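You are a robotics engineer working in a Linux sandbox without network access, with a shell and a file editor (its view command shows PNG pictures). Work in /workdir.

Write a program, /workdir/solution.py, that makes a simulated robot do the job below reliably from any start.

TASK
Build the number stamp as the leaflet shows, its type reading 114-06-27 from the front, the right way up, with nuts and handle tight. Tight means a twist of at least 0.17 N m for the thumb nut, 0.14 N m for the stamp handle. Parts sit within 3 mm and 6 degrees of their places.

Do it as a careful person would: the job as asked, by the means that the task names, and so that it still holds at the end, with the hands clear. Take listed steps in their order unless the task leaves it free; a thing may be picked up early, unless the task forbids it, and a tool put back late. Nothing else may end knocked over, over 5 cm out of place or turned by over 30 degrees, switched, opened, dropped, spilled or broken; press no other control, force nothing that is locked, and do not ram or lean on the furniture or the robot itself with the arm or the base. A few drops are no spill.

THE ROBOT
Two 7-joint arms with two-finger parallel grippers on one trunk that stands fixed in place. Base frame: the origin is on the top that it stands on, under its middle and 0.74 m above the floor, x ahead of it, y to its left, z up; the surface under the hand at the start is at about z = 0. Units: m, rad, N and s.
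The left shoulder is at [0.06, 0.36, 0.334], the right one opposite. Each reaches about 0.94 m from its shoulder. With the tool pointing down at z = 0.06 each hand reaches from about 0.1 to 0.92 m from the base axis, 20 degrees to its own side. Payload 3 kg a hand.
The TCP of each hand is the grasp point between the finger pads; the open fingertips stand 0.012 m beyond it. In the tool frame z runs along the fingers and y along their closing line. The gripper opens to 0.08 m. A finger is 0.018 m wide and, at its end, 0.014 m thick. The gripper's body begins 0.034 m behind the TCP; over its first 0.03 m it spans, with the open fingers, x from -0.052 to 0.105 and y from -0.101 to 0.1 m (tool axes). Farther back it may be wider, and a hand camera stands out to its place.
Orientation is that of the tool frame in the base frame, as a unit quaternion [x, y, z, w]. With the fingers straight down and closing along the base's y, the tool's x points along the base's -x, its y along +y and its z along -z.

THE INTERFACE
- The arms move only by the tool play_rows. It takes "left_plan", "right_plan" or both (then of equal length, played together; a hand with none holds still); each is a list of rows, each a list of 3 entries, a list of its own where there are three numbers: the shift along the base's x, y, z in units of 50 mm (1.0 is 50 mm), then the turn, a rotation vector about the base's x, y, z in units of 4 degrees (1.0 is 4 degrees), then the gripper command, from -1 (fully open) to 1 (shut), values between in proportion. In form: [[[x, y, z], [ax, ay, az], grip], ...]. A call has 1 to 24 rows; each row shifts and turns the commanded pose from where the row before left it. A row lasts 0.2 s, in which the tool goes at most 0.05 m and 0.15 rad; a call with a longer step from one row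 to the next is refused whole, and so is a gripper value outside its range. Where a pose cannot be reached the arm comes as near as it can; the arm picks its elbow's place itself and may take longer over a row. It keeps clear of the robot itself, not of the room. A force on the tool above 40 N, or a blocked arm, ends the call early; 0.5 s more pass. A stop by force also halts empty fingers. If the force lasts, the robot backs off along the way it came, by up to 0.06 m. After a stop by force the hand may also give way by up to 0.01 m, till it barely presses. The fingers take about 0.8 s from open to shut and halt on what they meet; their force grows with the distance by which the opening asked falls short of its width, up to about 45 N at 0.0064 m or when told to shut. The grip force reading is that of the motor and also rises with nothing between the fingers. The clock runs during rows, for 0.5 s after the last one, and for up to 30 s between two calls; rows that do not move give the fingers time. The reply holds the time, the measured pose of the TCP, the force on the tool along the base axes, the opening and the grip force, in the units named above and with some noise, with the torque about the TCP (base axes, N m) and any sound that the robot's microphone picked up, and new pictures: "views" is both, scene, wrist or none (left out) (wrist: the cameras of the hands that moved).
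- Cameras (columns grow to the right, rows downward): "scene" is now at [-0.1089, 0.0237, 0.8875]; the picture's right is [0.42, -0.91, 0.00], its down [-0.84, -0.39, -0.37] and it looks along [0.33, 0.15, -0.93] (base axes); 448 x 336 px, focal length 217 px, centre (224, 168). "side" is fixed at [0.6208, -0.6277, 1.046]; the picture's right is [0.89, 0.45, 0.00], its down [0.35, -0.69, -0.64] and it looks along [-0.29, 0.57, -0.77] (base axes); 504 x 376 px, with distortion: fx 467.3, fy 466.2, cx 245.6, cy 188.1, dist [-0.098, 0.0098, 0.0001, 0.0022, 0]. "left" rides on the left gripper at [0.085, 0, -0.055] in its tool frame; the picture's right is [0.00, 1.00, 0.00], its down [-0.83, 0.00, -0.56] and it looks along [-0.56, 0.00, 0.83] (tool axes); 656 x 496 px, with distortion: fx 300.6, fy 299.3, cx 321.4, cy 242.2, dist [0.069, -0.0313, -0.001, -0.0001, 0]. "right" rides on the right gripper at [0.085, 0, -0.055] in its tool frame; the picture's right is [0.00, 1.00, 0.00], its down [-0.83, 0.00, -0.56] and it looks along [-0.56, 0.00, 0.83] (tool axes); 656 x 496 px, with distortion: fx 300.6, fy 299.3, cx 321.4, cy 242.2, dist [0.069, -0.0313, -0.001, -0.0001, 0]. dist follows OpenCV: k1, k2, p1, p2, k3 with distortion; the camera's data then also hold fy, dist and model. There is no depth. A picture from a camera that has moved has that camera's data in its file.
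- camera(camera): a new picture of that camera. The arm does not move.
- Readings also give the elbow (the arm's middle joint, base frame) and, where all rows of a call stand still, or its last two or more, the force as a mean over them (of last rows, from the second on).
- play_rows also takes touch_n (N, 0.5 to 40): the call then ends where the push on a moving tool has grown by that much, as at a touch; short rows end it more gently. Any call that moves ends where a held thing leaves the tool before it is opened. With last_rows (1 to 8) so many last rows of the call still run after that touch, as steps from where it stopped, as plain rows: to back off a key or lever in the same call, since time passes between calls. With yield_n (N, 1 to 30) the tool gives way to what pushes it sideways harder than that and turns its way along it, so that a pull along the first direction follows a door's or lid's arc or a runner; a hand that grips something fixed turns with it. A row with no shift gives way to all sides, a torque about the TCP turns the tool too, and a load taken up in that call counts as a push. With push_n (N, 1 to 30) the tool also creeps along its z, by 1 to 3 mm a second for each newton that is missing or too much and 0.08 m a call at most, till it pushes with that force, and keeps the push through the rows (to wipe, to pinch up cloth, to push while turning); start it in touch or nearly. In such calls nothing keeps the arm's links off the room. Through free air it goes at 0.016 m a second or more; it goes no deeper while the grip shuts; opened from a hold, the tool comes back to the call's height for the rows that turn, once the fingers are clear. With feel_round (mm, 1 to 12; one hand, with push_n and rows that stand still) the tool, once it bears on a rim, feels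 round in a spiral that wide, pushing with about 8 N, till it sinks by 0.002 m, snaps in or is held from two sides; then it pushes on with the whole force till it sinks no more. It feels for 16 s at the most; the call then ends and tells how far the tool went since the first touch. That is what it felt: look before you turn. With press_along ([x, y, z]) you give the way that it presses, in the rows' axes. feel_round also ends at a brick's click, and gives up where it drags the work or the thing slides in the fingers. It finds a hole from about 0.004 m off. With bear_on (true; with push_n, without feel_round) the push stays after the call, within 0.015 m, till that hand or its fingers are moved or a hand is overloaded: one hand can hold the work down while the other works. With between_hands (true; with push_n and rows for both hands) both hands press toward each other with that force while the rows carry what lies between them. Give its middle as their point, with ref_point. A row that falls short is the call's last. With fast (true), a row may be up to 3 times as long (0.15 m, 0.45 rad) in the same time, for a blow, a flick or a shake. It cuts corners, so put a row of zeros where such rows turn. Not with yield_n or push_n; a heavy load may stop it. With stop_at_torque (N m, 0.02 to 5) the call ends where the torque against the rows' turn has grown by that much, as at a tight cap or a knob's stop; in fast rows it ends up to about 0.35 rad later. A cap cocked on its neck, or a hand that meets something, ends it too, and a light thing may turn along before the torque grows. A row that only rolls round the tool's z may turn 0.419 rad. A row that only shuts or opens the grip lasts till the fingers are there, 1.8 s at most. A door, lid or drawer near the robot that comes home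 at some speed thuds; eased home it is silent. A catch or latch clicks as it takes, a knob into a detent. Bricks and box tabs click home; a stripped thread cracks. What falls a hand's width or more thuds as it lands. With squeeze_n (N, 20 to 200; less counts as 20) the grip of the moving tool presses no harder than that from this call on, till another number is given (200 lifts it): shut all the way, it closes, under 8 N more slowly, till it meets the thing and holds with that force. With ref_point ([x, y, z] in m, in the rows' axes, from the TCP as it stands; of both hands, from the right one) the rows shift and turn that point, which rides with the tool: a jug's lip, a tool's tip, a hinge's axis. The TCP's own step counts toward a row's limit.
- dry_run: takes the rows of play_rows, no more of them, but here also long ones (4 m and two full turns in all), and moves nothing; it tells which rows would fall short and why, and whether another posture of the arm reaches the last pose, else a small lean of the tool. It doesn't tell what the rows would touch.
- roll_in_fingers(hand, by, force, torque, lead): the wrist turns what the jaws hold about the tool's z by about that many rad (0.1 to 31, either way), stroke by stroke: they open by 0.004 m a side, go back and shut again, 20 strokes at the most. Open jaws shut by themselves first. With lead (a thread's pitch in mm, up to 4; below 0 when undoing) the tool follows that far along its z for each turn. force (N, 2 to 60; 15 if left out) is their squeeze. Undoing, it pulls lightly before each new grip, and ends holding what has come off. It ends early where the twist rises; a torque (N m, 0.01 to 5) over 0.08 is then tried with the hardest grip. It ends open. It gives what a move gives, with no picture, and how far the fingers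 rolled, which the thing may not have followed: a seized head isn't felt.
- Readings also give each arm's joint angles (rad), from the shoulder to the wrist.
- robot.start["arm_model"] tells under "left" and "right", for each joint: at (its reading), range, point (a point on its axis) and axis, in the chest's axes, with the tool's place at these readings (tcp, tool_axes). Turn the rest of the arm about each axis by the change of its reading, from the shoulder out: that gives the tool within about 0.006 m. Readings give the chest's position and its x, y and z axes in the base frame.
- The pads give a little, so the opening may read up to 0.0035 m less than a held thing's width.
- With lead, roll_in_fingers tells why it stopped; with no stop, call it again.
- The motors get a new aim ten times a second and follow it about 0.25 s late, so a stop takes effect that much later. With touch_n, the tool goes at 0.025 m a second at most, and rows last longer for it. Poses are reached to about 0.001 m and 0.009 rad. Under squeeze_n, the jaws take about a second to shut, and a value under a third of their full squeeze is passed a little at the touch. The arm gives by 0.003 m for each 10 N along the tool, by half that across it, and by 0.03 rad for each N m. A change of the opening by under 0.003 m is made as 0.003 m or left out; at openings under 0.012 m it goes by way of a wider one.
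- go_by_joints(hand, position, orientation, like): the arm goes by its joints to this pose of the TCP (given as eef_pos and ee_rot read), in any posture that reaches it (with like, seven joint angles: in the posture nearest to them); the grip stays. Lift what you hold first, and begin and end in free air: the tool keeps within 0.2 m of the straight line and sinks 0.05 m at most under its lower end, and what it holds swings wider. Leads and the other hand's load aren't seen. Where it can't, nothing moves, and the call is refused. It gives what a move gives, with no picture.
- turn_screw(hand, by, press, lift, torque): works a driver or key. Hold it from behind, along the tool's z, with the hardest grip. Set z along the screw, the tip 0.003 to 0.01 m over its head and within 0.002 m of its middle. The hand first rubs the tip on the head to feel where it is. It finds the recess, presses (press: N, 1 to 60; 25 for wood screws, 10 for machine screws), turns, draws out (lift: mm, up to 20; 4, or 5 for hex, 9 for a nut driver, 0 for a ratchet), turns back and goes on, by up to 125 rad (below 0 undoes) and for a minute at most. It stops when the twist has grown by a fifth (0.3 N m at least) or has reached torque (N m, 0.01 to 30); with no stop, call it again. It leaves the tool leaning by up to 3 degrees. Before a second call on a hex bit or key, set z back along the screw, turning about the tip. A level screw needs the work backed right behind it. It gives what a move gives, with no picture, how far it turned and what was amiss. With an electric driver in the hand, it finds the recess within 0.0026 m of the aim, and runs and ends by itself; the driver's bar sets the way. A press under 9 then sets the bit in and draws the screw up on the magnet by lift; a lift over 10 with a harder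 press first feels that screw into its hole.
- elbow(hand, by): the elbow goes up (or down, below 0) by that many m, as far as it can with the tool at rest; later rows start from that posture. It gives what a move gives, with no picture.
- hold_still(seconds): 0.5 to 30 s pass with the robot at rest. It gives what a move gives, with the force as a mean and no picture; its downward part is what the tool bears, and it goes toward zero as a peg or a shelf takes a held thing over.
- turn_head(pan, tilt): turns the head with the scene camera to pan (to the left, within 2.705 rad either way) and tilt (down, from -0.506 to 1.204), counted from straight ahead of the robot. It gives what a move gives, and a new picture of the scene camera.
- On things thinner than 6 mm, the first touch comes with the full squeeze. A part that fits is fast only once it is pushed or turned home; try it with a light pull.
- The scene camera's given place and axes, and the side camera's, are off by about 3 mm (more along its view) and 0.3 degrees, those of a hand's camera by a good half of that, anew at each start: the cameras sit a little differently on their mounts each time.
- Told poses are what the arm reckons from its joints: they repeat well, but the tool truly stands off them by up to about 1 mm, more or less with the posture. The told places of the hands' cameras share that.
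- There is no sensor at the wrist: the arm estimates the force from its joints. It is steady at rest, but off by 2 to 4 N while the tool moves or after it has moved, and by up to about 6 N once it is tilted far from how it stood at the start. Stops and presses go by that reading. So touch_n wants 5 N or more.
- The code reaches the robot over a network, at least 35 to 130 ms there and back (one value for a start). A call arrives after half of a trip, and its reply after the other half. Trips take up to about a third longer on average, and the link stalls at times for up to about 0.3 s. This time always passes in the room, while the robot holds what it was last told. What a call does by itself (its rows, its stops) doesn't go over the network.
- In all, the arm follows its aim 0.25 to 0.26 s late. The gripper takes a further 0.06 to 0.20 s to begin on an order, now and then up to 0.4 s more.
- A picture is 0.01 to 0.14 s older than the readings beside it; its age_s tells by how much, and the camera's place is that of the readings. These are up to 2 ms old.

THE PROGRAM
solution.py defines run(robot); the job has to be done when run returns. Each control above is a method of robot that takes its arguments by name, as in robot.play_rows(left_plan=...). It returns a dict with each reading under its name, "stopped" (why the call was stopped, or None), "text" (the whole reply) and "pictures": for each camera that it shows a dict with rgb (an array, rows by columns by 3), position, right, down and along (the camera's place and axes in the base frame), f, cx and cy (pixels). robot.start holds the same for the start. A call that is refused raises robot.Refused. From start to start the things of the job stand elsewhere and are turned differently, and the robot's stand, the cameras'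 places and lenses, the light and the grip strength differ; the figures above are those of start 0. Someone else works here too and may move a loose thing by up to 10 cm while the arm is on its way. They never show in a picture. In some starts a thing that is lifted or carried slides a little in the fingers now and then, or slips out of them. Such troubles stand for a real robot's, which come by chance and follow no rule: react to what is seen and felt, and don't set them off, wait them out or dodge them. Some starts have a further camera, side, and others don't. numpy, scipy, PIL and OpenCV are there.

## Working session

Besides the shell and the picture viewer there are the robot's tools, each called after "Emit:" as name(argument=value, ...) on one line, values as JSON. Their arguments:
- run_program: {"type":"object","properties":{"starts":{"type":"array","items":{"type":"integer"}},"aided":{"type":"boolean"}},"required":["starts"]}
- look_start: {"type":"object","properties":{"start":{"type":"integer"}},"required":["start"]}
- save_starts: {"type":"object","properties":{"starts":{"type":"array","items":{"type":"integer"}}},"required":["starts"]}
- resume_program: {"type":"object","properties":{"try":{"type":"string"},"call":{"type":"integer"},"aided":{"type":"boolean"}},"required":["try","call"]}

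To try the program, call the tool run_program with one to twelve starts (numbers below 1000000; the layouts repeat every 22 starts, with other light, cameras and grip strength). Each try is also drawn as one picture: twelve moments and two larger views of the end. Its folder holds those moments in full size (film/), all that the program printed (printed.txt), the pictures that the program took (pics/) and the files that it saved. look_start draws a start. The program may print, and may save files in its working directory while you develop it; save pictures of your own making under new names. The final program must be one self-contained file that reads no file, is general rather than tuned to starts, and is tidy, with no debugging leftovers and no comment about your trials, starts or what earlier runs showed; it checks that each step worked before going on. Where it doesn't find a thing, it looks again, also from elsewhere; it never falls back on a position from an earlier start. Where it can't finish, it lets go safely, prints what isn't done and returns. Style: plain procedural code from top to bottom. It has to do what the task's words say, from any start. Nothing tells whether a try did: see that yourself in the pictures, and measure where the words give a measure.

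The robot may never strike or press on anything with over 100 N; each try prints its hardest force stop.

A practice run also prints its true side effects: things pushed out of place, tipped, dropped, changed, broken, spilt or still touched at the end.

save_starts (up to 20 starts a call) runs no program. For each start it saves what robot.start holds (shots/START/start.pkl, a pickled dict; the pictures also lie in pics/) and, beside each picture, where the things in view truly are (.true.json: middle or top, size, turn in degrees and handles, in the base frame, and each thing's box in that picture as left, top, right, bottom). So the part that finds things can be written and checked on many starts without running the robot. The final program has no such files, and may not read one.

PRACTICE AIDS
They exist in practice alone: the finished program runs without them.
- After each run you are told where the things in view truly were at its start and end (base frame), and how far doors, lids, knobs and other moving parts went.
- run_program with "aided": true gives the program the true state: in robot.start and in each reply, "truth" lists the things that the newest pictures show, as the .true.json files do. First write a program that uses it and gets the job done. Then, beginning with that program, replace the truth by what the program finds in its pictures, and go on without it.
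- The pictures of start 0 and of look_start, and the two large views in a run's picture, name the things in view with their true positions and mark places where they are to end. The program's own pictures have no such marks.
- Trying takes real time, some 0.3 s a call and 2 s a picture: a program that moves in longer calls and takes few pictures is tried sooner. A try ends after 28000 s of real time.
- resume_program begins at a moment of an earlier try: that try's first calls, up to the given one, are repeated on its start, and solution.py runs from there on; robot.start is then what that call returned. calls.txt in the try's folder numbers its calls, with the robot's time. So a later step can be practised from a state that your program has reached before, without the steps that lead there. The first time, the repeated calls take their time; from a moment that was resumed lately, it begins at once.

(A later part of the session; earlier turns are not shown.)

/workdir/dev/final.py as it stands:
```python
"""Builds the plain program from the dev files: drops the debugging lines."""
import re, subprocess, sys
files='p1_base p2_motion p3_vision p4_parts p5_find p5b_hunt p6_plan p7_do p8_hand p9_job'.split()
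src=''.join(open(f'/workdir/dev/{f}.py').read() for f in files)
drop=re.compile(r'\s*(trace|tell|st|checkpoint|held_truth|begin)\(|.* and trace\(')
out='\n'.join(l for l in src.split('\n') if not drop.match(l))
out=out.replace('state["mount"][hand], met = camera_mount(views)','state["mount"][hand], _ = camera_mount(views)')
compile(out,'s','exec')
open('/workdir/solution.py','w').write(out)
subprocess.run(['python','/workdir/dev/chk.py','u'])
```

Emit:
run_program(starts=[151,153,154,155,156,157,158,159,160,161,162,163])

```text
start 151: the program ran to its end; ended at 1314 s after 922 calls; force stops 0; side effects: none; picture: runs/052_start151/film.png
truly, at the start (base frame, m): stamp frame middle [0.132, -0.176, 0.023], turned 95.0 degrees; number type middle [0.267, 0.316, 0.023], turned -103.0 degrees; number type middle [0.311, 0.259, 0.023], turned -103.0 degrees; number type middle [0.191, 0.239, 0.023], turned -103.0 degrees; dash type middle [0.332, 0.348, 0.023], turned -103.0 degrees; number type middle [0.223, 0.374, 0.023], turned -103.0 degrees; number type middle [0.246, 0.227, 0.023], turned -103.0 degrees; dash type middle [0.202, 0.284, 0.023], turned -103.0 degrees; number type middle [0.321, 0.304, 0.023], turned -103.0 degrees; number type middle [0.277, 0.361, 0.023], turned -103.0 degrees; stamp cover middle [0.233, -0.267, 0.02], turned 83.0 degrees; thumb nut middle [0.43, -0.15, 0.008], turned 138.0 degrees; thumb nut middle [0.327, -0.177, 0.008], turned 130.0 degrees; stamp handle middle [0.446, -0.232, 0.018], turned -31.0 degrees; stamp leaflet middle [0.586, -0.111, 0.133], turned -92.0 degrees; type rack middle [0.262, 0.294, 0.008], turned -103.0 degrees
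truly, at the end (base frame, m): stamp frame middle [0.238, 0.001, 0.04], turned -90.0 degrees; number type middle [0.245, 0.073, 0.033], turned -90.0 degrees; number type middle [0.245, 0.055, 0.033], turned -90.0 degrees; number type middle [0.246, 0.037, 0.033], turned -90.0 degrees; dash type middle [0.246, -0.035, 0.033], turned -90.0 degrees; number type middle [0.246, 0.001, 0.033], turned -90.0 degrees; number type middle [0.246, -0.017, 0.033], turned -90.0 degrees; dash type middle [0.246, 0.019, 0.033], turned -90.0 degrees; number type middle [0.246, -0.053, 0.033], turned -90.0 degrees; number type middle [0.246, -0.071, 0.033], turned -90.0 degrees; stamp cover middle [0.245, 0.0, 0.058], turned 90.0 degrees; thumb nut middle [0.245, 0.101, 0.064], turned -48.0 degrees; thumb nut middle [0.246, -0.099, 0.064], turned -108.0 degrees; stamp handle middle [0.245, 0.0, 0.078], turned -82.0 degrees
The stamp is built and reads 114-06-27.

start 153: the program ran to its end; ended at 1158 s after 835 calls; force stops 0; side effects: none; picture: runs/052_start153/film.png
truly, at the start (base frame, m): stamp frame middle [0.055, -0.168, 0.023], turned 144.0 degrees; number type middle [0.268, 0.325, 0.023], turned -114.0 degrees; number type middle [0.301, 0.26, 0.023], turned -114.0 degrees; number type middle [0.18, 0.263, 0.023], turned -114.0 degrees; dash type middle [0.338, 0.344, 0.023], turned -114.0 degrees; number type middle [0.235, 0.389, 0.023], turned -114.0 degrees; number type middle [0.231, 0.24, 0.023], turned -114.0 degrees; dash type middle [0.198, 0.305, 0.023], turned -114.0 degrees; number type middle [0.319, 0.302, 0.023], turned -114.0 degrees; number type middle [0.287, 0.367, 0.023], turned -114.0 degrees; stamp cover middle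 [0.257, -0.319, 0.02], turned -99.0 degrees; thumb nut middle [0.219, -0.132, 0.008], turned -164.0 degrees; thumb nut middle [0.279, -0.113, 0.008], turned 166.0 degrees; stamp handle middle [0.334, -0.182, 0.018], turned -4.0 degrees; stamp leaflet middle [0.482, -0.051, 0.133], turned -95.0 degrees; spare type middle [0.217, 0.347, 0.023], turned -114.0 degrees
truly, at the end (base frame, m): stamp frame middle [0.188, 0.049, 0.04], turned -90.0 degrees; number type middle [0.194, 0.121, 0.033], turned -90.0 degrees; number type middle [0.194, 0.103, 0.033], turned -90.0 degrees; number type middle [0.194, 0.085, 0.033], turned -90.0 degrees; dash type middle [0.195, 0.013, 0.033], turned -90.0 degrees; number type middle [0.195, 0.049, 0.033], turned -90.0 degrees; number type middle [0.195, 0.031, 0.033], turned -90.0 degrees; dash type middle [0.195, 0.067, 0.033], turned -90.0 degrees; number type middle [0.195, -0.005, 0.033], turned -90.0 degrees; number type middle [0.196, -0.023, 0.033], turned -90.0 degrees; stamp cover middle [0.195, 0.049, 0.058], turned 90.0 degrees; thumb nut middle [0.195, 0.149, 0.064], turned -75.0 degrees; thumb nut middle [0.195, -0.051, 0.064], turned -85.0 degrees; stamp handle middle [0.195, 0.049, 0.078], turned -91.0 degrees
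The stamp is built and reads 114-06-27.

start 154: the program ran to its end; ended at 1147 s after 1045 calls; force stops 0; side effects: none; picture: runs/052_start154/film.png
truly, at the start (base frame, m): stamp frame middle [0.155, -0.061, 0.023], turned -77.0 degrees; number type middle [0.244, 0.505, 0.023], turned -56.0 degrees; number type middle [0.316, 0.499, 0.023], turned -56.0 degrees; number type middle [0.25, 0.398, 0.023], turned -56.0 degrees; dash type middle [0.264, 0.575, 0.023], turned -56.0 degrees; number type middle [0.172, 0.512, 0.023], turned -56.0 degrees; number type middle [0.296, 0.43, 0.023], turned -56.0 degrees; dash type middle [0.224, 0.436, 0.023], turned -56.0 degrees; number type middle [0.29, 0.537, 0.023], turned -56.0 degrees; number type middle [0.218, 0.543, 0.023], turned -56.0 degrees; stamp cover middle [0.304, -0.016, 0.018], turned -87.0 degrees; thumb nut middle [0.372, 0.112, 0.008], turned -113.0 degrees; thumb nut middle [0.384, -0.084, 0.008], turned -84.0 degrees; stamp handle middle [0.46, -0.092, 0.018], turned 121.0 degrees; stamp leaflet middle [0.531, 0.226, 0.133], turned -97.0 degrees; cover rest middle [0.299, -0.095, 0.006], turned -85.0 degrees
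truly, at the end (base frame, m): stamp frame middle [0.238, 0.2, 0.04], turned -90.0 degrees; number type middle [0.244, 0.272, 0.033], turned -90.0 degrees; number type middle [0.245, 0.254, 0.033], turned -90.0 degrees; number type middle [0.245, 0.236, 0.033], turned -90.0 degrees; dash type middle [0.246, 0.164, 0.033], turned -90.0 degrees; number type middle [0.245, 0.2, 0.033], turned -90.0 degrees; number type middle [0.245, 0.182, 0.033], turned -90.0 degrees; dash type middle [0.245, 0.218, 0.033], turned -90.0 degrees; number type middle [0.246, 0.146, 0.033], turned -90.0 degrees; number type middle [0.246, 0.128, 0.033], turned -90.0 degrees; stamp cover middle [0.245, 0.2, 0.058], turned -90.0 degrees; thumb nut middle [0.245, 0.1, 0.064], turned 69.0 degrees; thumb nut middle [0.245, 0.3, 0.064], turned -87.0 degrees; stamp handle middle [0.245, 0.2, 0.078], turned 74.0 degrees
The stamp is built and reads 114-06-27.

start 155: the program ran to its end; ended at 1073 s after 1019 calls; force stops 0; side effects: none; picture: runs/052_start155/film.png
truly, at the start (base frame, m): stamp frame middle [0.099, -0.117, 0.023], turned -94.0 degrees; number type middle [0.259, 0.531, 0.023], turned -57.0 degrees; number type middle [0.331, 0.523, 0.023], turned -57.0 degrees; number type middle [0.262, 0.423, 0.023], turned -57.0 degrees; dash type middle [0.28, 0.6, 0.023], turned -57.0 degrees; number type middle [0.187, 0.539, 0.023], turned -57.0 degrees; number type middle [0.309, 0.454, 0.023], turned -57.0 degrees; dash type middle [0.237, 0.462, 0.023], turned -57.0 degrees; number type middle [0.306, 0.562, 0.023], turned -57.0 degrees; number type middle [0.233, 0.569, 0.023], turned -57.0 degrees; stamp cover middle [0.272, 0.03, 0.008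], turned 26.0 degrees; thumb nut middle [0.366, 0.006, 0.008], turned -91.0 degrees; thumb nut middle [0.427, -0.099, 0.008], turned -114.0 degrees; stamp handle middle [0.26, -0.213, 0.018], turned -8.0 degrees; stamp leaflet middle [0.512, 0.151, 0.133], turned -92.0 degrees; spare type middle [0.356, 0.485, 0.023], turned -57.0 degrees
truly, at the end (base frame, m): stamp frame middle [0.238, 0.2, 0.04], turned -90.0 degrees; number type middle [0.244, 0.272, 0.033], turned -90.0 degrees; number type middle [0.245, 0.254, 0.033], turned -90.0 degrees; number type middle [0.245, 0.236, 0.033], turned -90.0 degrees; dash type middle [0.246, 0.164, 0.033], turned -90.0 degrees; number type middle [0.245, 0.2, 0.033], turned -90.0 degrees; number type middle [0.246, 0.182, 0.033], turned -90.0 degrees; dash type middle [0.245, 0.218, 0.033], turned -90.0 degrees; number type middle [0.246, 0.146, 0.033], turned -90.0 degrees; number type middle [0.246, 0.128, 0.033], turned -90.0 degrees; stamp cover middle [0.245, 0.201, 0.058], turned 90.0 degrees; thumb nut middle [0.246, 0.1, 0.064], turned 82.0 degrees; thumb nut middle [0.245, 0.3, 0.064], turned -78.0 degrees; stamp handle middle [0.245, 0.201, 0.078], turned -75.0 degrees
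The stamp is built and reads 114-06-27.

start 156: the program ran to its end; ended at 1098 s after 845 calls; force stops 0; side effects: none; picture: runs/052_start156/film.png
truly, at the start (base frame, m): stamp frame middle [0.142, -0.084, 0.023], turned -106.0 degrees; number type middle [0.268, 0.413, 0.023], turned -89.0 degrees; number type middle [0.324, 0.368, 0.023], turned -89.0 degrees; number type middle [0.213, 0.32, 0.023], turned -89.0 degrees; dash type middle [0.323, 0.46, 0.023], turned -89.0 degrees; number type middle [0.211, 0.458, 0.023], turned -89.0 degrees; number type middle [0.269, 0.321, 0.023], turned -89.0 degrees; dash type middle [0.213, 0.366, 0.023], turned -89.0 degrees; number type middle [0.324, 0.414, 0.023], turned -89.0 degrees; number type middle [0.267, 0.459, 0.023], turned -89.0 degrees; stamp cover middle [0.294, -0.071, 0.02], turned -102.0 degrees; thumb nut middle [0.399, -0.074, 0.008], turned -82.0 degrees; thumb nut middle [0.489, -0.128, 0.008], turned -87.0 degrees; stamp handle middle [0.248, -0.327, 0.018], turned 42.0 degrees; stamp leaflet middle [0.559, 0.206, 0.133], turned -100.0 degrees; spare type middle [0.325, 0.322, 0.023], turned -89.0 degrees
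truly, at the end (base frame, m): stamp frame middle [0.238, 0.099, 0.04], turned -90.0 degrees; number type middle [0.244, 0.171, 0.033], turned -90.0 degrees; number type middle [0.244, 0.153, 0.033], turned -90.0 degrees; number type middle [0.244, 0.135, 0.033], turned -90.0 degrees; dash type middle [0.245, 0.063, 0.033], turned -90.0 degrees; number type middle [0.245, 0.099, 0.033], turned -90.0 degrees; number type middle [0.245, 0.081, 0.033], turned -90.0 degrees; dash type middle [0.244, 0.117, 0.033], turned -90.0 degrees; number type middle [0.245, 0.045, 0.033], turned -90.0 degrees; number type middle [0.245, 0.027, 0.033], turned -90.0 degrees; stamp cover middle [0.246, 0.099, 0.058], turned -90.0 degrees; thumb nut middle [0.245, 0.199, 0.064], turned 114.0 degrees; thumb nut middle [0.245, -0.001, 0.064], turned 69.0 degrees; stamp handle middle [0.246, 0.099, 0.078], turned 35.0 degrees
The stamp is built and reads 114-06-27.

start 157: the program ran to its end; ended at 1192 s after 865 calls; force stops 0; side effects: none; picture: runs/052_start157/film.png
truly, at the start (base frame, m): stamp frame middle [0.047, -0.24, 0.023], turned -3.0 degrees; number type middle [0.271, 0.293, 0.023], turned -103.0 degrees; number type middle [0.315, 0.236, 0.023], turned -103.0 degrees; number type middle [0.196, 0.216, 0.023], turned -103.0 degrees; dash type middle [0.336, 0.325, 0.023], turned -103.0 degrees; number type middle [0.227, 0.351, 0.023], turned -103.0 degrees; number type middle [0.25, 0.204, 0.023], turned -103.0 degrees; dash type middle [0.206, 0.261, 0.023], turned -103.0 degrees; number type middle [0.326, 0.28, 0.023], turned -103.0 degrees; number type middle [0.282, 0.338, 0.023], turned -103.0 degrees; stamp cover middle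 [0.259, -0.261, 0.017], turned 106.0 degrees; thumb nut middle [0.379, -0.067, 0.008], turned -56.0 degrees; thumb nut middle [0.491, -0.163, 0.008], turned 29.0 degrees; stamp handle middle [0.354, -0.451, 0.018], turned -135.0 degrees; stamp leaflet middle [0.56, 0.113, 0.133], turned -102.0 degrees; spare type middle [0.305, 0.191, 0.023], turned -103.0 degrees
truly, at the end (base frame, m): stamp frame middle [0.238, -0.001, 0.04], turned -90.0 degrees; number type middle [0.244, 0.071, 0.033], turned -90.0 degrees; number type middle [0.244, 0.053, 0.033], turned -89.0 degrees; number type middle [0.245, 0.035, 0.033], turned -90.0 degrees; dash type middle [0.245, -0.036, 0.033], turned -90.0 degrees; number type middle [0.245, 0.0, 0.033], turned -90.0 degrees; number type middle [0.245, -0.018, 0.033], turned -90.0 degrees; dash type middle [0.245, 0.018, 0.033], turned -90.0 degrees; number type middle [0.245, -0.054, 0.033], turned -90.0 degrees; number type middle [0.245, -0.072, 0.033], turned -90.0 degrees; stamp cover middle [0.246, 0.0, 0.058], turned 90.0 degrees; thumb nut middle [0.244, 0.099, 0.064], turned 122.0 degrees; thumb nut middle [0.246, -0.101, 0.064], turned 146.0 degrees; stamp handle middle [0.246, 0.0, 0.078], turned -140.0 degrees
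The stamp is built and reads 114-06-27.

start 158: the program ran to its end; ended at 1020 s after 814 calls; force stops 0; side effects: none; picture: runs/052_start158/film.png
truly, at the start (base frame, m): stamp frame middle [0.082, -0.208, 0.023], turned -35.0 degrees; number type middle [0.254, 0.225, 0.023], turned -64.0 degrees; number type middle [0.325, 0.208, 0.023], turned -64.0 degrees; number type middle [0.244, 0.118, 0.023], turned -64.0 degrees; dash type middle [0.285, 0.291, 0.023], turned -64.0 degrees; number type middle [0.184, 0.242, 0.023], turned -64.0 degrees; number type middle [0.294, 0.142, 0.023], turned -64.0 degrees; dash type middle [0.224, 0.159, 0.023], turned -64.0 degrees; number type middle [0.305, 0.249, 0.023], turned -64.0 degrees; number type middle [0.234, 0.266, 0.023], turned -64.0 degrees; stamp cover middle [0.362, -0.14, 0.008], turned -99.0 degrees; thumb nut middle [0.397, -0.309, 0.008], turned -58.0 degrees; thumb nut middle [0.394, -0.429, 0.008], turned 145.0 degrees; stamp handle middle [0.26, -0.522, 0.018], turned 29.0 degrees; stamp leaflet middle [0.555, 0.017, 0.133], turned -78.0 degrees; cover rest middle [0.29, -0.39, 0.006], turned -90.0 degrees
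truly, at the end (base frame, m): stamp frame middle [0.238, -0.1, 0.04], turned -90.0 degrees; number type middle [0.244, -0.028, 0.033], turned -90.0 degrees; number type middle [0.244, -0.046, 0.033], turned -89.0 degrees; number type middle [0.244, -0.064, 0.033], turned -89.0 degrees; dash type middle [0.245, -0.136, 0.033], turned -89.0 degrees; number type middle [0.245, -0.1, 0.033], turned -90.0 degrees; number type middle [0.245, -0.118, 0.033], turned -89.0 degrees; dash type middle [0.245, -0.082, 0.033], turned -89.0 degrees; number type middle [0.245, -0.154, 0.033], turned -90.0 degrees; number type middle [0.245, -0.172, 0.033], turned -90.0 degrees; stamp cover middle [0.246, -0.101, 0.058], turned -90.0 degrees; thumb nut middle [0.246, -0.2, 0.064], turned 60.0 degrees; thumb nut middle [0.244, 0.0, 0.064], turned -50.0 degrees; stamp handle middle [0.246, -0.101, 0.078], turned -20.0 degrees
The stamp is built and reads 114-06-27.

start 159: the program ran to its end; ended at 1241 s after 1208 calls; force stops 0; side effects: none; picture: runs/052_start159/film.png
truly, at the start (base frame, m): number type middle [0.204, 0.084, 0.023], turned -97.0 degrees; number type middle [0.254, 0.031, 0.023], turned -97.0 degrees; number type middle [0.138, -0.001, 0.023], turned -97.0 degrees; dash type middle [0.266, 0.123, 0.023], turned -97.0 degrees; number type middle [0.154, 0.136, 0.023], turned -97.0 degrees; number type middle [0.193, -0.008, 0.023], turned -97.0 degrees; dash type middle [0.143, 0.045, 0.023], turned -97.0 degrees; number type middle [0.26, 0.077, 0.023], turned -97.0 degrees; number type middle [0.21, 0.129, 0.023], turned -97.0 degrees; stamp cover middle [0.298, -0.512, 0.02], turned -89.0 degrees; thumb nut middle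 [0.331, -0.296, 0.008], turned 95.0 degrees; thumb nut middle [0.384, -0.399, 0.008], turned -116.0 degrees; stamp handle middle [0.439, -0.517, 0.018], turned -73.0 degrees; stamp leaflet middle [0.519, -0.095, 0.133], turned -71.0 degrees; cover rest middle [0.298, -0.512, 0.006], turned -89.0 degrees
truly, at the end (base frame, m): stamp frame middle [0.238, -0.199, 0.04], turned -90.0 degrees; number type middle [0.245, -0.127, 0.033], turned -90.0 degrees; number type middle [0.245, -0.145, 0.033], turned -90.0 degrees; number type middle [0.245, -0.163, 0.033], turned -90.0 degrees; dash type middle [0.246, -0.235, 0.033], turned -90.0 degrees; number type middle [0.245, -0.199, 0.033], turned -90.0 degrees; number type middle [0.246, -0.217, 0.033], turned -90.0 degrees; dash type middle [0.245, -0.181, 0.033], turned -90.0 degrees; number type middle [0.246, -0.253, 0.033], turned -90.0 degrees; number type middle [0.246, -0.271, 0.033], turned -90.0 degrees; stamp cover middle [0.245, -0.2, 0.058], turned -90.0 degrees; thumb nut middle [0.246, -0.299, 0.064], turned -20.0 degrees; thumb nut middle [0.245, -0.099, 0.064], turned 48.0 degrees; stamp handle middle [0.245, -0.2, 0.078], turned -161.0 degrees
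The stamp is built and reads 114-06-27.

start 160: the program ran to its end; ended at 1028 s after 1052 calls; force stops 0; side effects: none; picture: runs/052_start160/film.png
truly, at the start (base frame, m): stamp frame middle [0.154, -0.107, 0.023], turned -61.0 degrees; number type middle [0.315, 0.518, 0.023], turned -72.0 degrees; number type middle [0.382, 0.491, 0.023], turned -72.0 degrees; number type middle [0.289, 0.413, 0.023], turned -72.0 degrees; dash type middle [0.354, 0.578, 0.023], turned -72.0 degrees; number type middle [0.248, 0.545, 0.023], turned -72.0 degrees; number type middle [0.343, 0.43, 0.023], turned -72.0 degrees; dash type middle [0.276, 0.457, 0.023], turned -72.0 degrees; number type middle [0.368, 0.535, 0.023], turned -72.0 degrees; number type middle [0.301, 0.561, 0.023], turned -72.0 degrees; stamp cover middle [0.397, 0.098, 0.008], turned 122.0 degrees; thumb nut middle [0.377, 0.067, 0.008], turned -98.0 degrees; thumb nut middle [0.362, -0.128, 0.008], turned 99.0 degrees; stamp handle middle [0.43, -0.211, 0.018], turned 140.0 degrees; stamp leaflet middle [0.596, 0.179, 0.133], turned -89.0 degrees; spare type middle [0.396, 0.447, 0.023], turned -72.0 degrees
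truly, at the end (base frame, m): stamp frame middle [0.238, 0.2, 0.04], turned -90.0 degrees; number type middle [0.244, 0.272, 0.033], turned -90.0 degrees; number type middle [0.244, 0.254, 0.033], turned -89.0 degrees; number type middle [0.244, 0.235, 0.033], turned -90.0 degrees; dash type middle [0.245, 0.164, 0.033], turned -90.0 degrees; number type middle [0.245, 0.199, 0.033], turned -90.0 degrees; number type middle [0.245, 0.181, 0.033], turned -90.0 degrees; dash type middle [0.245, 0.217, 0.033], turned -90.0 degrees; number type middle [0.245, 0.145, 0.033], turned -90.0 degrees; number type middle [0.245, 0.128, 0.033], turned -90.0 degrees; stamp cover middle [0.245, 0.199, 0.058], turned -90.0 degrees; thumb nut middle [0.245, 0.1, 0.064], turned 67.0 degrees; thumb nut middle [0.245, 0.3, 0.064], turned 163.0 degrees; stamp handle middle [0.245, 0.199, 0.078], turned 133.0 degrees
The stamp is built and reads 114-06-27.

start 161: the program ran to its end; ended at 1131 s after 857 calls; force stops 0; side effects: none; picture: runs/052_start161/film.png
truly, at the start (base frame, m): stamp frame middle [0.448, -0.515, 0.023], turned 86.0 degrees; number type middle [0.184, 0.172, 0.023], turned -77.0 degrees; number type middle [0.249, 0.14, 0.023], turned -77.0 degrees; number type middle [0.15, 0.07, 0.023], turned -77.0 degrees; dash type middle [0.228, 0.23, 0.023], turned -77.0 degrees; number type middle [0.119, 0.204, 0.023], turned -77.0 degrees; number type middle [0.205, 0.083, 0.023], turned -77.0 degrees; dash type middle [0.14, 0.115, 0.023], turned -77.0 degrees; number type middle [0.239, 0.185, 0.023], turned -77.0 degrees; number type middle [0.174, 0.217, 0.023], turned -77.0 degrees; stamp cover middle [0.405, -0.154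, 0.008], turned -117.0 degrees; thumb nut middle [0.343, -0.216, 0.008], turned -101.0 degrees; thumb nut middle [0.28, -0.251, 0.008], turned -87.0 degrees; stamp handle middle [0.376, -0.351, 0.018], turned -63.0 degrees; stamp leaflet middle [0.6, -0.124, 0.133], turned -88.0 degrees; cover rest middle [0.29, -0.39, 0.006], turned -90.0 degrees
truly, at the end (base frame, m): stamp frame middle [0.238, -0.1, 0.04], turned -90.0 degrees; number type middle [0.244, -0.028, 0.033], turned -90.0 degrees; number type middle [0.244, -0.046, 0.033], turned -90.0 degrees; number type middle [0.244, -0.064, 0.033], turned -90.0 degrees; dash type middle [0.245, -0.136, 0.033], turned -90.0 degrees; number type middle [0.245, -0.1, 0.033], turned -90.0 degrees; number type middle [0.245, -0.118, 0.033], turned -90.0 degrees; dash type middle [0.244, -0.082, 0.033], turned -90.0 degrees; number type middle [0.245, -0.154, 0.033], turned -90.0 degrees; number type middle [0.245, -0.173, 0.033], turned -90.0 degrees; stamp cover middle [0.245, -0.1, 0.058], turned -90.0 degrees; thumb nut middle [0.244, 0.0, 0.064], turned 133.0 degrees; thumb nut middle [0.245, -0.2, 0.064], turned -172.0 degrees; stamp handle middle [0.245, -0.1, 0.078], turned -113.0 degrees
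The stamp is built and reads 114-06-27.

start 162: the program ran to its end; ended at 1026 s after 760 calls; force stops 0; side effects: none; picture: runs/052_start162/film.png
truly, at the start (base frame, m): stamp frame middle [0.113, -0.236, 0.023], turned 171.0 degrees; number type middle [0.338, 0.257, 0.023], turned -99.0 degrees; number type middle [0.386, 0.203, 0.023], turned -99.0 degrees; number type middle [0.268, 0.174, 0.023], turned -99.0 degrees; dash type middle [0.4, 0.294, 0.023], turned -99.0 degrees; number type middle [0.289, 0.311, 0.023], turned -99.0 degrees; number type middle [0.324, 0.166, 0.023], turned -99.0 degrees; dash type middle [0.275, 0.22, 0.023], turned -99.0 degrees; number type middle [0.393, 0.249, 0.023], turned -99.0 degrees; number type middle [0.345, 0.303, 0.023], turned -99.0 degrees; stamp cover middle [0.286, -0.305, 0.02], turned -88.0 degrees; thumb nut middle [0.403, -0.215, 0.008], turned -87.0 degrees; thumb nut middle [0.323, -0.135, 0.008], turned -114.0 degrees; stamp handle middle [0.355, -0.342, 0.018], turned 95.0 degrees; stamp leaflet middle [0.566, -0.018, 0.133], turned -98.0 degrees; type rack middle [0.334, 0.234, 0.008], turned -99.0 degrees
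truly, at the end (base frame, m): stamp frame middle [0.238, 0.0, 0.04], turned -90.0 degrees; number type middle [0.244, 0.072, 0.033], turned -90.0 degrees; number type middle [0.244, 0.054, 0.033], turned -90.0 degrees; number type middle [0.244, 0.036, 0.033], turned -90.0 degrees; dash type middle [0.245, -0.036, 0.033], turned -90.0 degrees; number type middle [0.245, 0.0, 0.033], turned -90.0 degrees; number type middle [0.245, -0.018, 0.033], turned -89.0 degrees; dash type middle [0.245, 0.018, 0.033], turned -89.0 degrees; number type middle [0.245, -0.054, 0.033], turned -90.0 degrees; number type middle [0.245, -0.072, 0.033], turned -90.0 degrees; stamp cover middle [0.246, -0.001, 0.058], turned -90.0 degrees; thumb nut middle [0.244, 0.1, 0.064], turned 93.0 degrees; thumb nut middle [0.245, -0.1, 0.064], turned 5.0 degrees; stamp handle middle [0.246, -0.001, 0.078], turned -27.0 degrees
The stamp is built and reads 114-06-27.

start 163: the program ran to its end; ended at 853 s after 683 calls; force stops 0; side effects: none; picture: runs/052_start163/film.png
truly, at the start (base frame, m): stamp frame middle [0.214, -0.198, 0.023], turned -85.0 degrees; number type middle [0.359, 0.385, 0.023], turned -93.0 degrees; number type middle [0.413, 0.336, 0.023], turned -93.0 degrees; number type middle [0.298, 0.296, 0.023], turned -93.0 degrees; dash type middle [0.417, 0.428, 0.023], turned -93.0 degrees; number type middle [0.306, 0.433, 0.023], turned -93.0 degrees; number type middle [0.354, 0.293, 0.023], turned -93.0 degrees; dash type middle [0.301, 0.342, 0.023], turned -93.0 degrees; number type middle [0.415, 0.382, 0.023], turned -93.0 degrees; number type middle [0.362, 0.431, 0.023], turned -93.0 degrees; stamp cover middle [0.14,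 -0.162, 0.008], turned -85.0 degrees; thumb nut middle [0.38, -0.021, 0.008], turned -94.0 degrees; thumb nut middle [0.374, -0.177, 0.008], turned -102.0 degrees; stamp handle middle [0.408, -0.314, 0.018], turned 101.0 degrees; stamp leaflet middle [0.578, 0.077, 0.133], turned -94.0 degrees; spare type middle [0.357, 0.339, 0.023], turned -93.0 degrees
truly, at the end (base frame, m): stamp frame middle [0.238, 0.1, 0.04], turned -90.0 degrees; number type middle [0.244, 0.172, 0.033], turned -90.0 degrees; number type middle [0.245, 0.154, 0.033], turned -90.0 degrees; number type middle [0.245, 0.136, 0.033], turned -90.0 degrees; dash type middle [0.246, 0.064, 0.033], turned -90.0 degrees; number type middle [0.245, 0.1, 0.033], turned -90.0 degrees; number type middle [0.246, 0.082, 0.033], turned -90.0 degrees; dash type middle [0.245, 0.118, 0.033], turned -90.0 degrees; number type middle [0.246, 0.046, 0.033], turned -90.0 degrees; number type middle [0.246, 0.028, 0.033], turned -90.0 degrees; stamp cover middle [0.245, 0.099, 0.058], turned 90.0 degrees; thumb nut middle [0.245, 0.2, 0.064], turned 99.0 degrees; thumb nut middle [0.246, 0.0, 0.064], turned -2.0 degrees; stamp handle middle [0.245, 0.099, 0.078], turned 73.0 degrees
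The stamp is built and reads 114-06-27.
```

```bash
cd /workdir/runs; for r in 052_start*; do echo "== $r"; grep -e LOST -e "no plan" -e "not sighted" -e "bad grip" -e "seated.*False" -e "screwed.*False -\?[0-9]" -e "no roll" -e "can't" -e "no route" -e "out of reach" -e probe -e "passed its" -e hunt $r/trace.txt | sed 's/np.float64//g; s/ \+/ /g' | cut -c1-110 | head -12; grep "short stroke" $r/trace.txt | awk '{printf "%d ", $6}'; grep "screwed handle" $r/trace.txt | cut -c1-60; done
```

```text
== 052_start151
[57 92] LOST frame 0.0 [ 124.3 -177.5 85.9]
[68 119] hunt frame 0 [20, 21, 22] [(1.93, array([ 134., -164., 24.]))]
[124 215] LOST type 5 0.0 [266.3 316.6 97.3]
[136 244] hunt type 5 0 [37, 38, 39] [(1.45, array([256., 309., 24.])), (0.45, array([316., 259., 16.])), (0.3
[176 349] hunt type 5 0 [48, 49, 50] [(2.33, array([379., 0., 7.])), (0.44, array([248., 6., 46.])), (0.41, ar
[211 416] hunt type 5 0 [59, 60, 61] [(1.76, array([380., -3., 18.])), (0.41, array([ 254., -159., 13.])), (0.
[786 1150] bad grip 0.0
[795 1164] hunt handle 0 [153, 154, 155] [(3.53, array([ 424., -299., 19.]))]
-31 -31 -31 -31 -31 -31 [906 1308] screwed handle True 0.11 0.86 True
== 052_start153
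[97 153] no route right [-0.26 -0.35 1.86 2.8 -2.62 -0.39 -1.41] [ 0.26 0.31 0.8 2.65 -0.85 0.18 0.28]
[97 153] no route right [-0.26 -0.35 1.86 2.8 -2.62 -0.39 -1.41] [ 1.06 1.06 -0. 1.08 -0.02 0.83 0.1 ]
[122 197] no route right [-0.28 -0.1 0.19 3.01 0.63 0.33 -2.4 ] [ 1.11 0.22 0.14 2.5 -0.15 0.59 -3.32]
[122 197] no route right [-0.28 -0.1 0.19 3.01 0.63 0.33 -2.4 ] [ 1.05 1.09 -0.03 1.01 0.17 0.91 -0.77]
[122 197] no route right [-0.28 -0.1 0.19 3.01 0.63 0.33 -2.4 ] [ 1.05 1.06 0. 1.08 -0.04 0.83 0.17]
-22 -22 -22 -22 -22 -22 [801 1152] screwed handle True 1.34 0.9 True
== 052_start154
-30 -30 -30 -30 -30 -30 [1030 1140] screwed handle True 1.42 0.88 True
== 052_start155
-39 -39 -39 -39 -39 -39 [1000 1068] screwed handle True 1.25 0.91 True
== 052_start156
[124 156] probe -1 0 0
[127 159] probe 1 0 0
[283 349] probe -1 0 0
[286 352] probe 1 0 0
[289 356] probe 0 -1 0
[292 359] probe 0 1 0
[295 363] probe -1 -1 0
[298 366] probe -1 1 0
[301 369] probe 1 -1 0
[304 373] probe 1 1 0
[307 377] probe -2 0 0
[310 380] probe 2 0 0
-33 -33 -33 -33 -33 -33 [828 1093] screwed handle True 0.79 0.87 True
== 052_start157
[74 132] not sighted frame 0.34 20
[84 156] hunt frame 0 [21, 22, 23] [(1.79, array([ 77., -184., 25.]))]
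[453 623] not sighted cover 0.25 106
[462 640] hunt cover 0 [107, 108, 109] [(1.7, array([ 375., -257., 8.]))]
[722 1011] screwed nut 2 False 0.22 0.9 True
-31 -31 -31 -31 -31 -31 [854 1187] screwed handle True 0.65 0.9 True
== 052_start158
[136 217] probe -1 0 0
-40 -40 -40 -40 -40 -40 [779 1013] screwed handle True 0.35 0.9 True
== 052_start159
[483 556] no roll room
[486 558] screwed nut 1 False 0.97 0.89 True
[499 572] no roll room
[502 574] screwed nut 1 False 1.62 0.9 True
[513 587] no roll room
[516 590] screwed nut 1 False 1.71 0.9 True
[533 607] no roll room
[536 610] screwed nut 1 False 1.88 0.8 True
[548 630] hunt nut 1 0 [99, 100, 101] [(1.43, array([ 245., -100., 65.])), (0.79, array([247., -60., 8.])), (0
-23 -23 -22 -23 -23 -23 [1197 1235] screwed handle True 0.32 0.89 True
== 052_start160
[314 365] can't line up
-31 -30 -30 -30 -30 -30 [1038 1022] screwed handle True -0.25 0.73 True
== 052_start161
[305 348] probe -1 0 0
[308 351] probe 1 0 0
[399 452] LOST nut 1 0.0 [ 343.9 -215.8 78.5]
[409 471] hunt nut 1 0 [97, 98, 99] [(2.17, array([ 344., -218., 8.])), (0.72, array([ 243., -241., 10.])), (0
[659 874] screwed nut 2 False 1.09 0.97 True
[691 921] screwed nut 2 False 0.95 0.87 True
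[737 992] can't line up
-28 -28 -28 -28 -28 -28 [847 1124] screwed handle True 1.18 0.88 True
== 052_start162
[584 779] screwed nut 2 False 0.25 0.87 True
[619 846] bad grip 0.0
[631 865] hunt handle 0 [102, 103, 104] [(3.78, array([ 390., -269., 19.]))]
-45 -45 -45 -45 -45 -45 [746 1019] screwed handle True 0.8 0.89 True
== 052_start163
-28 -27 -27 -27 -27 -27 [672 848] screwed handle True 1.17 0.89 True
```

```bash
cd /workdir/dev; cat p6_plan.py; cat chk.py; python final.py; wc -l ../solution.py; awk '{ if (length($0)>130) n++ } END {print n, "long lines"}' ../solution.py
```

```text
# ---------------------------------------------------------------- choosing grasps

TILTS = np.radians([0, 10, -10, 20, -20, 30, -30, 40, -40, 50, 60])
ACROSS, LENGTHWISE, ROUND = (0, 180), (90, 270), range(0, 360, 20)
ALONG = (0, 25, -25, 50, -50, 75, -75, 100, -100)
HOLDS = {  # the turns of the jaws in degrees, the width between them, places along the part, the fingertips' height, cost
    "frame": [(ACROSS, 32, ALONG[:3], 2, 0), (ACROSS, 32, ALONG[:3], 7.5, 0.1)],
    "end": [(ACROSS, 32, (STUD, -STUD), 7.5, 0), (LENGTHWISE, 14.6, (STUD, -STUD), 17, 0.3)],
    "type": [(ACROSS, 20, [0], 19, 0), (ACROSS, 20, [0], 25, 0.8), (LENGTHWISE, 14, [0], 19, 1.5), (LENGTHWISE, 14, [0], 25, 2.3)],
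    "cover": [(ACROSS, 30, ALONG, -5, 0), (ACROSS, 30, ALONG, 0.5, 0.2), (range(0, 360, 30), 6, [0], 8.8, 5)],
    "nut": [(ROUND, 23, [0], 2.5, 0)],
    "handle": [(ROUND, 30, [0], 16, 0)],
}
TIPPING = {  # holds, as height and widths across y and x; the leans in degrees at which a part may be let go, best first
    "type": ([(29, 20, 14), (18, 20, 14), (9, 20, 14)], (0, 8, 90, 110, 130, 180)),
    "nut": ([(9.5, 23, 23), (6, 23, 23), (13, 23, 23)], (0, 12, 24, 90, 100, 110, 180)),
    "handle": ([(28, 30, 30), (5, 18, 18)], (0, 8, 75, 90, 105, 180)),
}


def is_fallen(name, T):
    return lean_of(T) > {"frame": 0.3, "cover": 0.9}.get(name, 0.2)


def jaw_turns(name, T):
    """The turns about a fallen part's axis at which the jaws can be set on it."""
    if kind(name) == "type":
        return np.radians([0, 90, 180, 270])
    return np.arctan2(T[2, 1], T[2, 0]) + np.radians(range(0, 360, 180 if lean_of(T) < 2.8 else 45))


def clears_bench(tools, width):
    return (lowest(tools[:, None] @ BODY) > 3) & (lowest(tools[:, None] @ finger_boxes(width, 6)) > 0.2)


def grasps(name, T):
    """The ways to hold a part that has a pose, cheapest first: cost, the tool's pose in the part's axes, width."""
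    if name == "cover" and is_fallen(name, T):
        upright = grasps(name, T @ OVERTURNED) if T[2, 2] < -0.7 else []
        return [(cost, OVERTURNED @ G, width) for cost, G, width in upright if width > 10]
    found = []
    if is_fallen(name, T):
        middle, half = extent(name)
        pivots = [(place(z=z, yaw=turn), widths[k % 2]) for z, *widths in TIPPING[kind(name)][0] for k, turn in enumerate(jaw_turns(name, T))]
        pivots += [(place(*middle + T[:3, :3].T @ np.cross(T[:3, 2], [0, 0, aside])) @ spin(0, roll), 2 * half[2])
                   for roll in (np.pi / 2, -np.pi / 2) for aside in (0, 4, -4)]
        for (pivot, width), back in itertools.product(pivots, range(0, 11, 2)):
            holds = pivot @ spin(1, np.radians(range(0, 360, 4))) @ DOWN @ place(z=-back)
            for G in holds[((T @ holds)[:, 2, 2] < -0.5) & (np.abs((T @ holds)[:, 2, 1]) < 0.5) & clears_bench(T @ holds, width)]:
                found.append((0.15 * (back + norm(pivot[:2, 3])) + 0.5 * lean_of(T @ G @ DOWN) + 3 * (T @ G)[2, 1] ** 2, G, width))
    else:
        for yaws, width, places, floor, cost in HOLDS[kind(name)]:
            cost += np.clip(30 * abs(T[2, 1]) - 4.5, 0, 7) * (name == "cover" and width > 10)
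            for yaw, x, tilt in itertools.product(yaws, places, TILTS):
                G = place(x, 0, floor + FINGERTIP * np.cos(tilt) + 9 * abs(np.sin(tilt)), np.radians(yaw))
                G = G @ place(9 * np.sin(tilt) * (kind(name) == "nut")) @ spin(1, tilt) @ DOWN
                found.append((cost + (x / 55) ** 2 + 2 * abs(tilt) + 2 * tilt ** 2, G, width))
    return sorted(found, key=lambda grasp: grasp[0])


def as_gripped(name, T, width):
    """The pose to which a grasp refers: level jaws take a canted cover at its lower edge, unless they go for its stud."""
    if name != "cover" or width < 10:
        return T
    roll = np.arctan(T[2, 1] / T[2, 2])
    return raised(T @ spin(0, -roll), -min(15 * abs(np.sin(roll)), T[2, 3]))


def hover_above(tool, carried, solids):
    """The pose straight above a tool pose at which the hand and what it carries are free to travel."""
    lifts = np.arange(30.0, 130, 10)
    moving = np.array([raised(tool, lift) for lift in lifts])[:, None] @ carried
    clear = (lowest(moving) >= LOOSE_TOP + 12) & (box_gap(moving, solids) >= 16)
    return raised(tool, lifts[clear.argmax()] if clear.any() else 70)


def access(name, hand, T, G, width, drops=(0,), onward=()):
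    """How a hand can come to hold a part at a pose: least cost, postures above it, jaws' opening, drop, way out."""
    solids = obstacles(name)
    near = solids[np.array([point_gap(T[:3, 3], [solid]) for solid in solids]) < 260]
    for drop, (spare, margin) in itertools.product(drops, ((16, 3), (10, 1.5), (6, 1))):
        tool = raised(T, drop) @ G
        out = -tool[:3, 2] if name == "frame" and is_fallen(name, T) else np.array([0, 0, 1.0])
        path = np.array([place(*lift * out) @ tool for lift in (0, 15, 30)])[:, None]
        fingers, body = path @ finger_boxes(width, spare, margin), path @ BODY
        if (box_gap(fingers, near).min() > 0.2 and lowest(tool @ finger_boxes(width, spare)) > 0.2 and lowest(body).min() > 3
                and box_gap(body, np.concatenate([near, raised(T, drop) @ shape(name)["solids"]])).min() > 3
                and box_gap(path[:2] @ finger_boxes(width + spare), raised(T, drop) @ shape(name)["screens"]).min() > 0.2
                and box_gap(G @ finger_boxes(width + 2, spare), shape(name)["screens"]) > 0):
            carried = np.concatenate([BODY, finger_boxes(width + spare), inv(G) @ shape(name)["solids"]])
            Q, costs = postures_along(hand, [hover_above(place(*20 * out[:2]) @ tool, carried, near), tool, *onward], solids)
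            costs = costs + (16 - spare) / 15 + drop / 10
            return {"cost": costs.min(initial=np.inf), "Q": Q, "costs": costs, "jaws": width + spare, "drop": drop, "out": out}
    return {"cost": np.inf}


def is_barred(barred, hand, tool):
    """Whether this hand has failed at about this pose before."""
    return any(norm(shift) < 20 and norm(turn) < 0.4 for h, T in barred if h == hand for shift, turn in [difference(T, tool)])


def for_screwing(hand, way):
    """A way to a seat, kept to the postures that leave the wrist room for long strokes."""
    if way["cost"] < np.inf:
        best = np.argsort(way["costs"])[:24:2]
        rows = sum(stroke_rows(hand, way["Q"][best], turn, obstacles()) for turn in (1, -1))
        costs = way["costs"][best] + np.where(rows >= 4, np.maximum(12 - rows, 0) / 5, np.inf)
        way = {**way, "Q": way["Q"][best], "costs": costs, "cost": costs.min()}
    return way


def plan_move(name, T, goals, barred=(), limit=12.0, drops=(0,), plumb=False):
    """The cheapest way for one hand to take a part from a pose to one of the goals, or None."""
    best, known, goals = None, {}, np.array(goals)
    for (cost, G, width), hand in itertools.product(grasps(name, T), OTHER):
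        if cost + 0.6 > limit:
            break
        tool = as_gripped(name, T, width) @ G
        fitting = goals[clears_bench(raised(goals @ G, max(drops)), width) & (np.abs((goals @ G)[:, 2, 1]) < 0.05)]
        if not len(fitting) or plumb and G[2, 2] > -0.999 or is_barred(barred, hand, tool):
            continue
        taking = access(name, hand, as_gripped(name, T, width), G, width)
        for goal in fitting if cost + taking["cost"] + 0.3 < limit else []:
            key = hand, width, (np.round(goal @ G, 1) + 0).tobytes()
            if key not in known:
                way = access(name, hand, goal, G, width, drops)
                known[key] = for_screwing(hand, way) if plumb else way
                known[key]["cost"] += np.inf if is_barred(barred, hand, goal @ G) else 0
            putting = known[key]
            if cost + taking["cost"] + putting["cost"] < limit:
                totals = cost + taking["costs"][:, None] + putting["costs"] + detour(putting["Q"], taking["Q"][:, None])
                if totals.min() < limit:
                    limit = totals.min() - 0.1
                    best = {"hand": hand, "G": G, "width": width, "start": T, "goal": goal, "take": taking, "put": putting,
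                            "q": taking["Q"][totals.min(1).argmin()], "cost": limit}
    return best


def free_spots(name):
    """Bare places on the bench where a part can be set down, the handiest first."""
    spots = [place(x, y, 0, -np.pi / 2) for x in range(200, 461, 20) for y in range(-400, 401, 20)]
    room = box_gap(np.array(spots)[:, None] @ shape(name)["solids"], obstacles(name), 60.0)
    handy = np.array([np.hypot(T[0, 3] - 370, T[1, 3] / 2) for T in spots]) - 5 * room
    found = []
    for k in np.argsort(handy):
        if room[k] > 22 and all(norm(spots[k][:2, 3] - T[:2, 3]) > 70 for T in found):
            found.append(spots[k])
    return found[:8]


def laid(name, spot, attitude):
    """The pose in which a part touches the bench at a spot when it has this attitude."""
    T = attitude.copy()
    T[:3, 3] = spot[:3, 3] - T[:3, :3] @ (extent(name)[0] * [0, 0, 1])
    return raised(T, -lowest(T @ shape(name)["screens"]))


def plan_relay(name, T, goals, barred, plumb):
    """A way to stand a part on the bench, at a place from which it can go on to one of the goals, or None."""
    for spot in free_spots(name):
        turned_spots = [spot @ spin(2, yaw) for yaw in np.radians(range(0, 360, 30 if kind(name) == "type" else 180))]
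        turned_spots = [P for P in turned_spots if plan_move(name, P, goals, limit=5, plumb=plumb)]
        plan = turned_spots and plan_move(name, T, turned_spots, barred)
        if plan:
            return plan
    return None


def plan_tipping(name, T, barred):
    """A way to turn a fallen part about the line between the jaws till it stands on the bench, or else lies there, or None."""
    for lean, spot in itertools.product(np.radians(TIPPING[kind(name)][1]), free_spots(name)[:5]):
        if lean < 1 or lean < lean_of(T) + 0.35 and norm(spot[:2, 3] - T[:2, 3]) > 50:
            attitudes = [spin(2, yaw) @ spin(1, lean) @ spin(2, -turn) for yaw in np.radians(range(0, 360, 30)) for turn in jaw_turns(name, T)]
            plan = plan_move(name, T, [laid(name, spot, attitude) for attitude in attitudes], barred, 8, (0, 3))
            if plan:
                return plan
    return None


def plan_meeting(giver):
    """How the hands can face each other with the cover between them: the taker's grasp, their poses and postures; or None."""
    taker, held_at = OTHER[giver], inv(state["held"][giver][1])
    best, limit = None, np.inf
    for roll, yaw, aside in itertools.product(np.radians(range(0, 360, 30)), (0, np.pi), (40, -40)):
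        T = place(380, 0, 400) @ spin(0, -MIRROR[giver] * np.pi / 2) @ spin(2, roll)
        G = place(held_at[0, 3] + aside, 0, 10, yaw) @ DOWN
        if box_gap(G @ finger_boxes(30, 20), held_at @ np.concatenate([BODY, finger_boxes(30, 20)])) > 8:
            tools = {giver: T @ held_at, taker: T @ G}
            ways = {hand: postures_along(hand, [tool @ place(z=-back) for back in (70, 0)], obstacles()) for hand, tool in tools.items()}
            cost = abs(G[0, 3]) / 50 + sum(costs.min(initial=np.inf) for _, costs in ways.values())
            if cost < limit:
                best, limit = (G, tools, {hand: {"Q": Q, "costs": costs} for hand, (Q, costs) in ways.items()}), cost
    return best


def guiding(hand, G, width, path, cost, solids):
    """The plan for leading the frame along a path on the bench by one grasp. Its cost is infinite if that can't be done."""
    moving = (path @ G)[:, None] @ np.concatenate([BODY, finger_boxes(width, 10)])
    if box_gap(moving, solids).min() > 2:
        way = access("frame", hand, path[0], G, width, onward=path[2::2] @ G)
        if way["cost"] < np.inf:
            return {"hand": hand, "G": G, "width": width, "take": way, "put": way, "path": path, "goal": path[-1],
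                    "q": way["Q"][way["costs"].argmin()], "cost": cost + way["cost"]}
    return {"cost": np.inf}


def trail(T, end, heading, length):
    """The poses, 20 mm apart, of the frame as it trails behind an end that is pulled in a straight line."""
    start = carry(T, [end, 0, 0])
    angle = yaw_of(spin(2, -heading) @ T @ spin(2, np.pi * (end < 0)))
    return np.array([place(*start, heading) @ place(gone, yaw=2 * np.arctan(np.tan(angle / 2) * np.exp(-gone / 150)))
                     @ place(-abs(end)) @ spin(2, np.pi * (end < 0)) for gone in range(0, length + 1, 20)])


def plan_drag(T, goals, barred):
    """A way to pull the frame, which is too heavy to lift by an end, to where its middle can be gripped, or None."""
    solids, posts = obstacles("frame"), np.vstack([MAST[:1], foot_balls("left"), foot_balls("right")])
    best = {"cost": np.inf}
    for length, end, heading in itertools.product((80, 140, 200, 260), (STUD, -STUD), np.radians(range(0, 360, 20))):
        path = trail(T, end, heading, length)
        swept = path[1:, None] @ shape("frame")["solids"]
        if (length / 200 > best["cost"] or box_gap(swept, solids).min() < 6 or path[:, 0, 3].min() < min(T[0, 3], 60) - 10
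                or (point_gap(posts[:, :3] * [1, 1, 0], swept[:, 0]) < posts[:, 3] + 6).any()):
            continue
        onward = plan_move("frame", path[-1], goals, limit=min(4, best["cost"] - length / 200))
        for (cost, G, width), hand in itertools.product(grasps("end", T) if onward else [], OTHER):
            cost += length / 200 + onward["cost"] - 3
            if G[0, 3] == end and cost < best["cost"] and not is_barred(barred, hand, T @ G):
                best = min(best, guiding(hand, G, width, path, cost, solids), key=lambda plan: plan["cost"])
    return best if "path" in best else None


def rolling(T, lean, solids):
    """The poses of the frame as it is rolled about its length, over whatever is in the way, till it has this lean."""
    roll = np.arctan2(T[2, 1], T[2, 2])
    path, lifts = [T], np.arange(40.0, -30, -1)
    for angle in np.linspace(0, np.sign(roll) * lean - roll, 9)[1:]:
        P = place(*15 * angle * np.cross(T[:3, 0], [0, 0, 1])) @ T @ place(z=7) @ spin(0, angle) @ place(z=-7)
        moving = np.array([raised(P, lift) for lift in lifts])[:, None] @ shape("frame")["solids"]
        path.append(raised(P, lifts[np.argmax((lowest(moving) < 0) | (box_gap(moving, solids, 1.0) < 0))] + 1.5))


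def plan_roll(T, barred):
    """A way to roll the fallen frame by one of its posts till it drops back onto its bottom, or None."""
    solids, ways = obstacles("frame"), []
    for lean in np.arange(0, min(lean_of(T) - 0.2, 1.0), 0.3):
        path = rolling(T, lean, solids)
        for end, z, side, tilt, back in itertools.product((STUD, -STUD), (26, 29, 32), (1, -1), range(0, 360, 6), (0, 4, 8)):
            G = place(end, 0, z, side * np.pi / 2) @ spin(1, np.radians(tilt)) @ DOWN @ place(z=-back)
            if (path @ G)[:, 2, 2].max() < -0.45 and clears_bench(path @ G, 14.6).all():
                ways.append((lean + (z - 26 + back) / 10 + ((path @ G)[[0, -1], 2, 0] ** 2).sum(), G, path))
    best = {"cost": np.inf}
    for (cost, G, path), hand in itertools.product(sorted(ways, key=lambda way: way[0]), OTHER):
        if cost + 1 < best["cost"] and not is_barred(barred, hand, T @ G):
            best = min(best, guiding(hand, G, 14.6, path, cost, solids), key=lambda plan: plan["cost"])
    return best if "path" in best else None
import ast, builtins, sys, symtable
src=open('/workdir/solution.py').read(); top=symtable.symtable(src,'s','exec')
known={s.get_name() for s in top.get_symbols() if s.is_assigned() or s.is_imported() or s.is_namespace()}|set(dir(builtins)); used=set()
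def walk(t):
    for s in t.get_symbols():
        if s.is_referenced() and (s.is_global() or t is top):
            used.add(s.get_name())
            if s.get_name() not in known: print('UNDEFINED',s.get_name(),'in',t.get_name())
    for c in t.get_children(): walk(c)
walk(top)
if len(sys.argv)>1: print('unused',known-used-set(dir(builtins)))
unused {'_', 'run'}
2044 ../solution.py
12 long lines
```

```bash
cd /workdir; wc -l solution.py; grep -nE "trace|tell\(|checkpoint|truth|debug|pickle|open\(|imwrite|\.save\(" solution.py; python -m pyflakes solution.py 2>&1 | head; ls runs | tail -3
```

```text
2044 solution.py
python3.13: No module named pyflakes
052_start161
052_start162
052_start163
```

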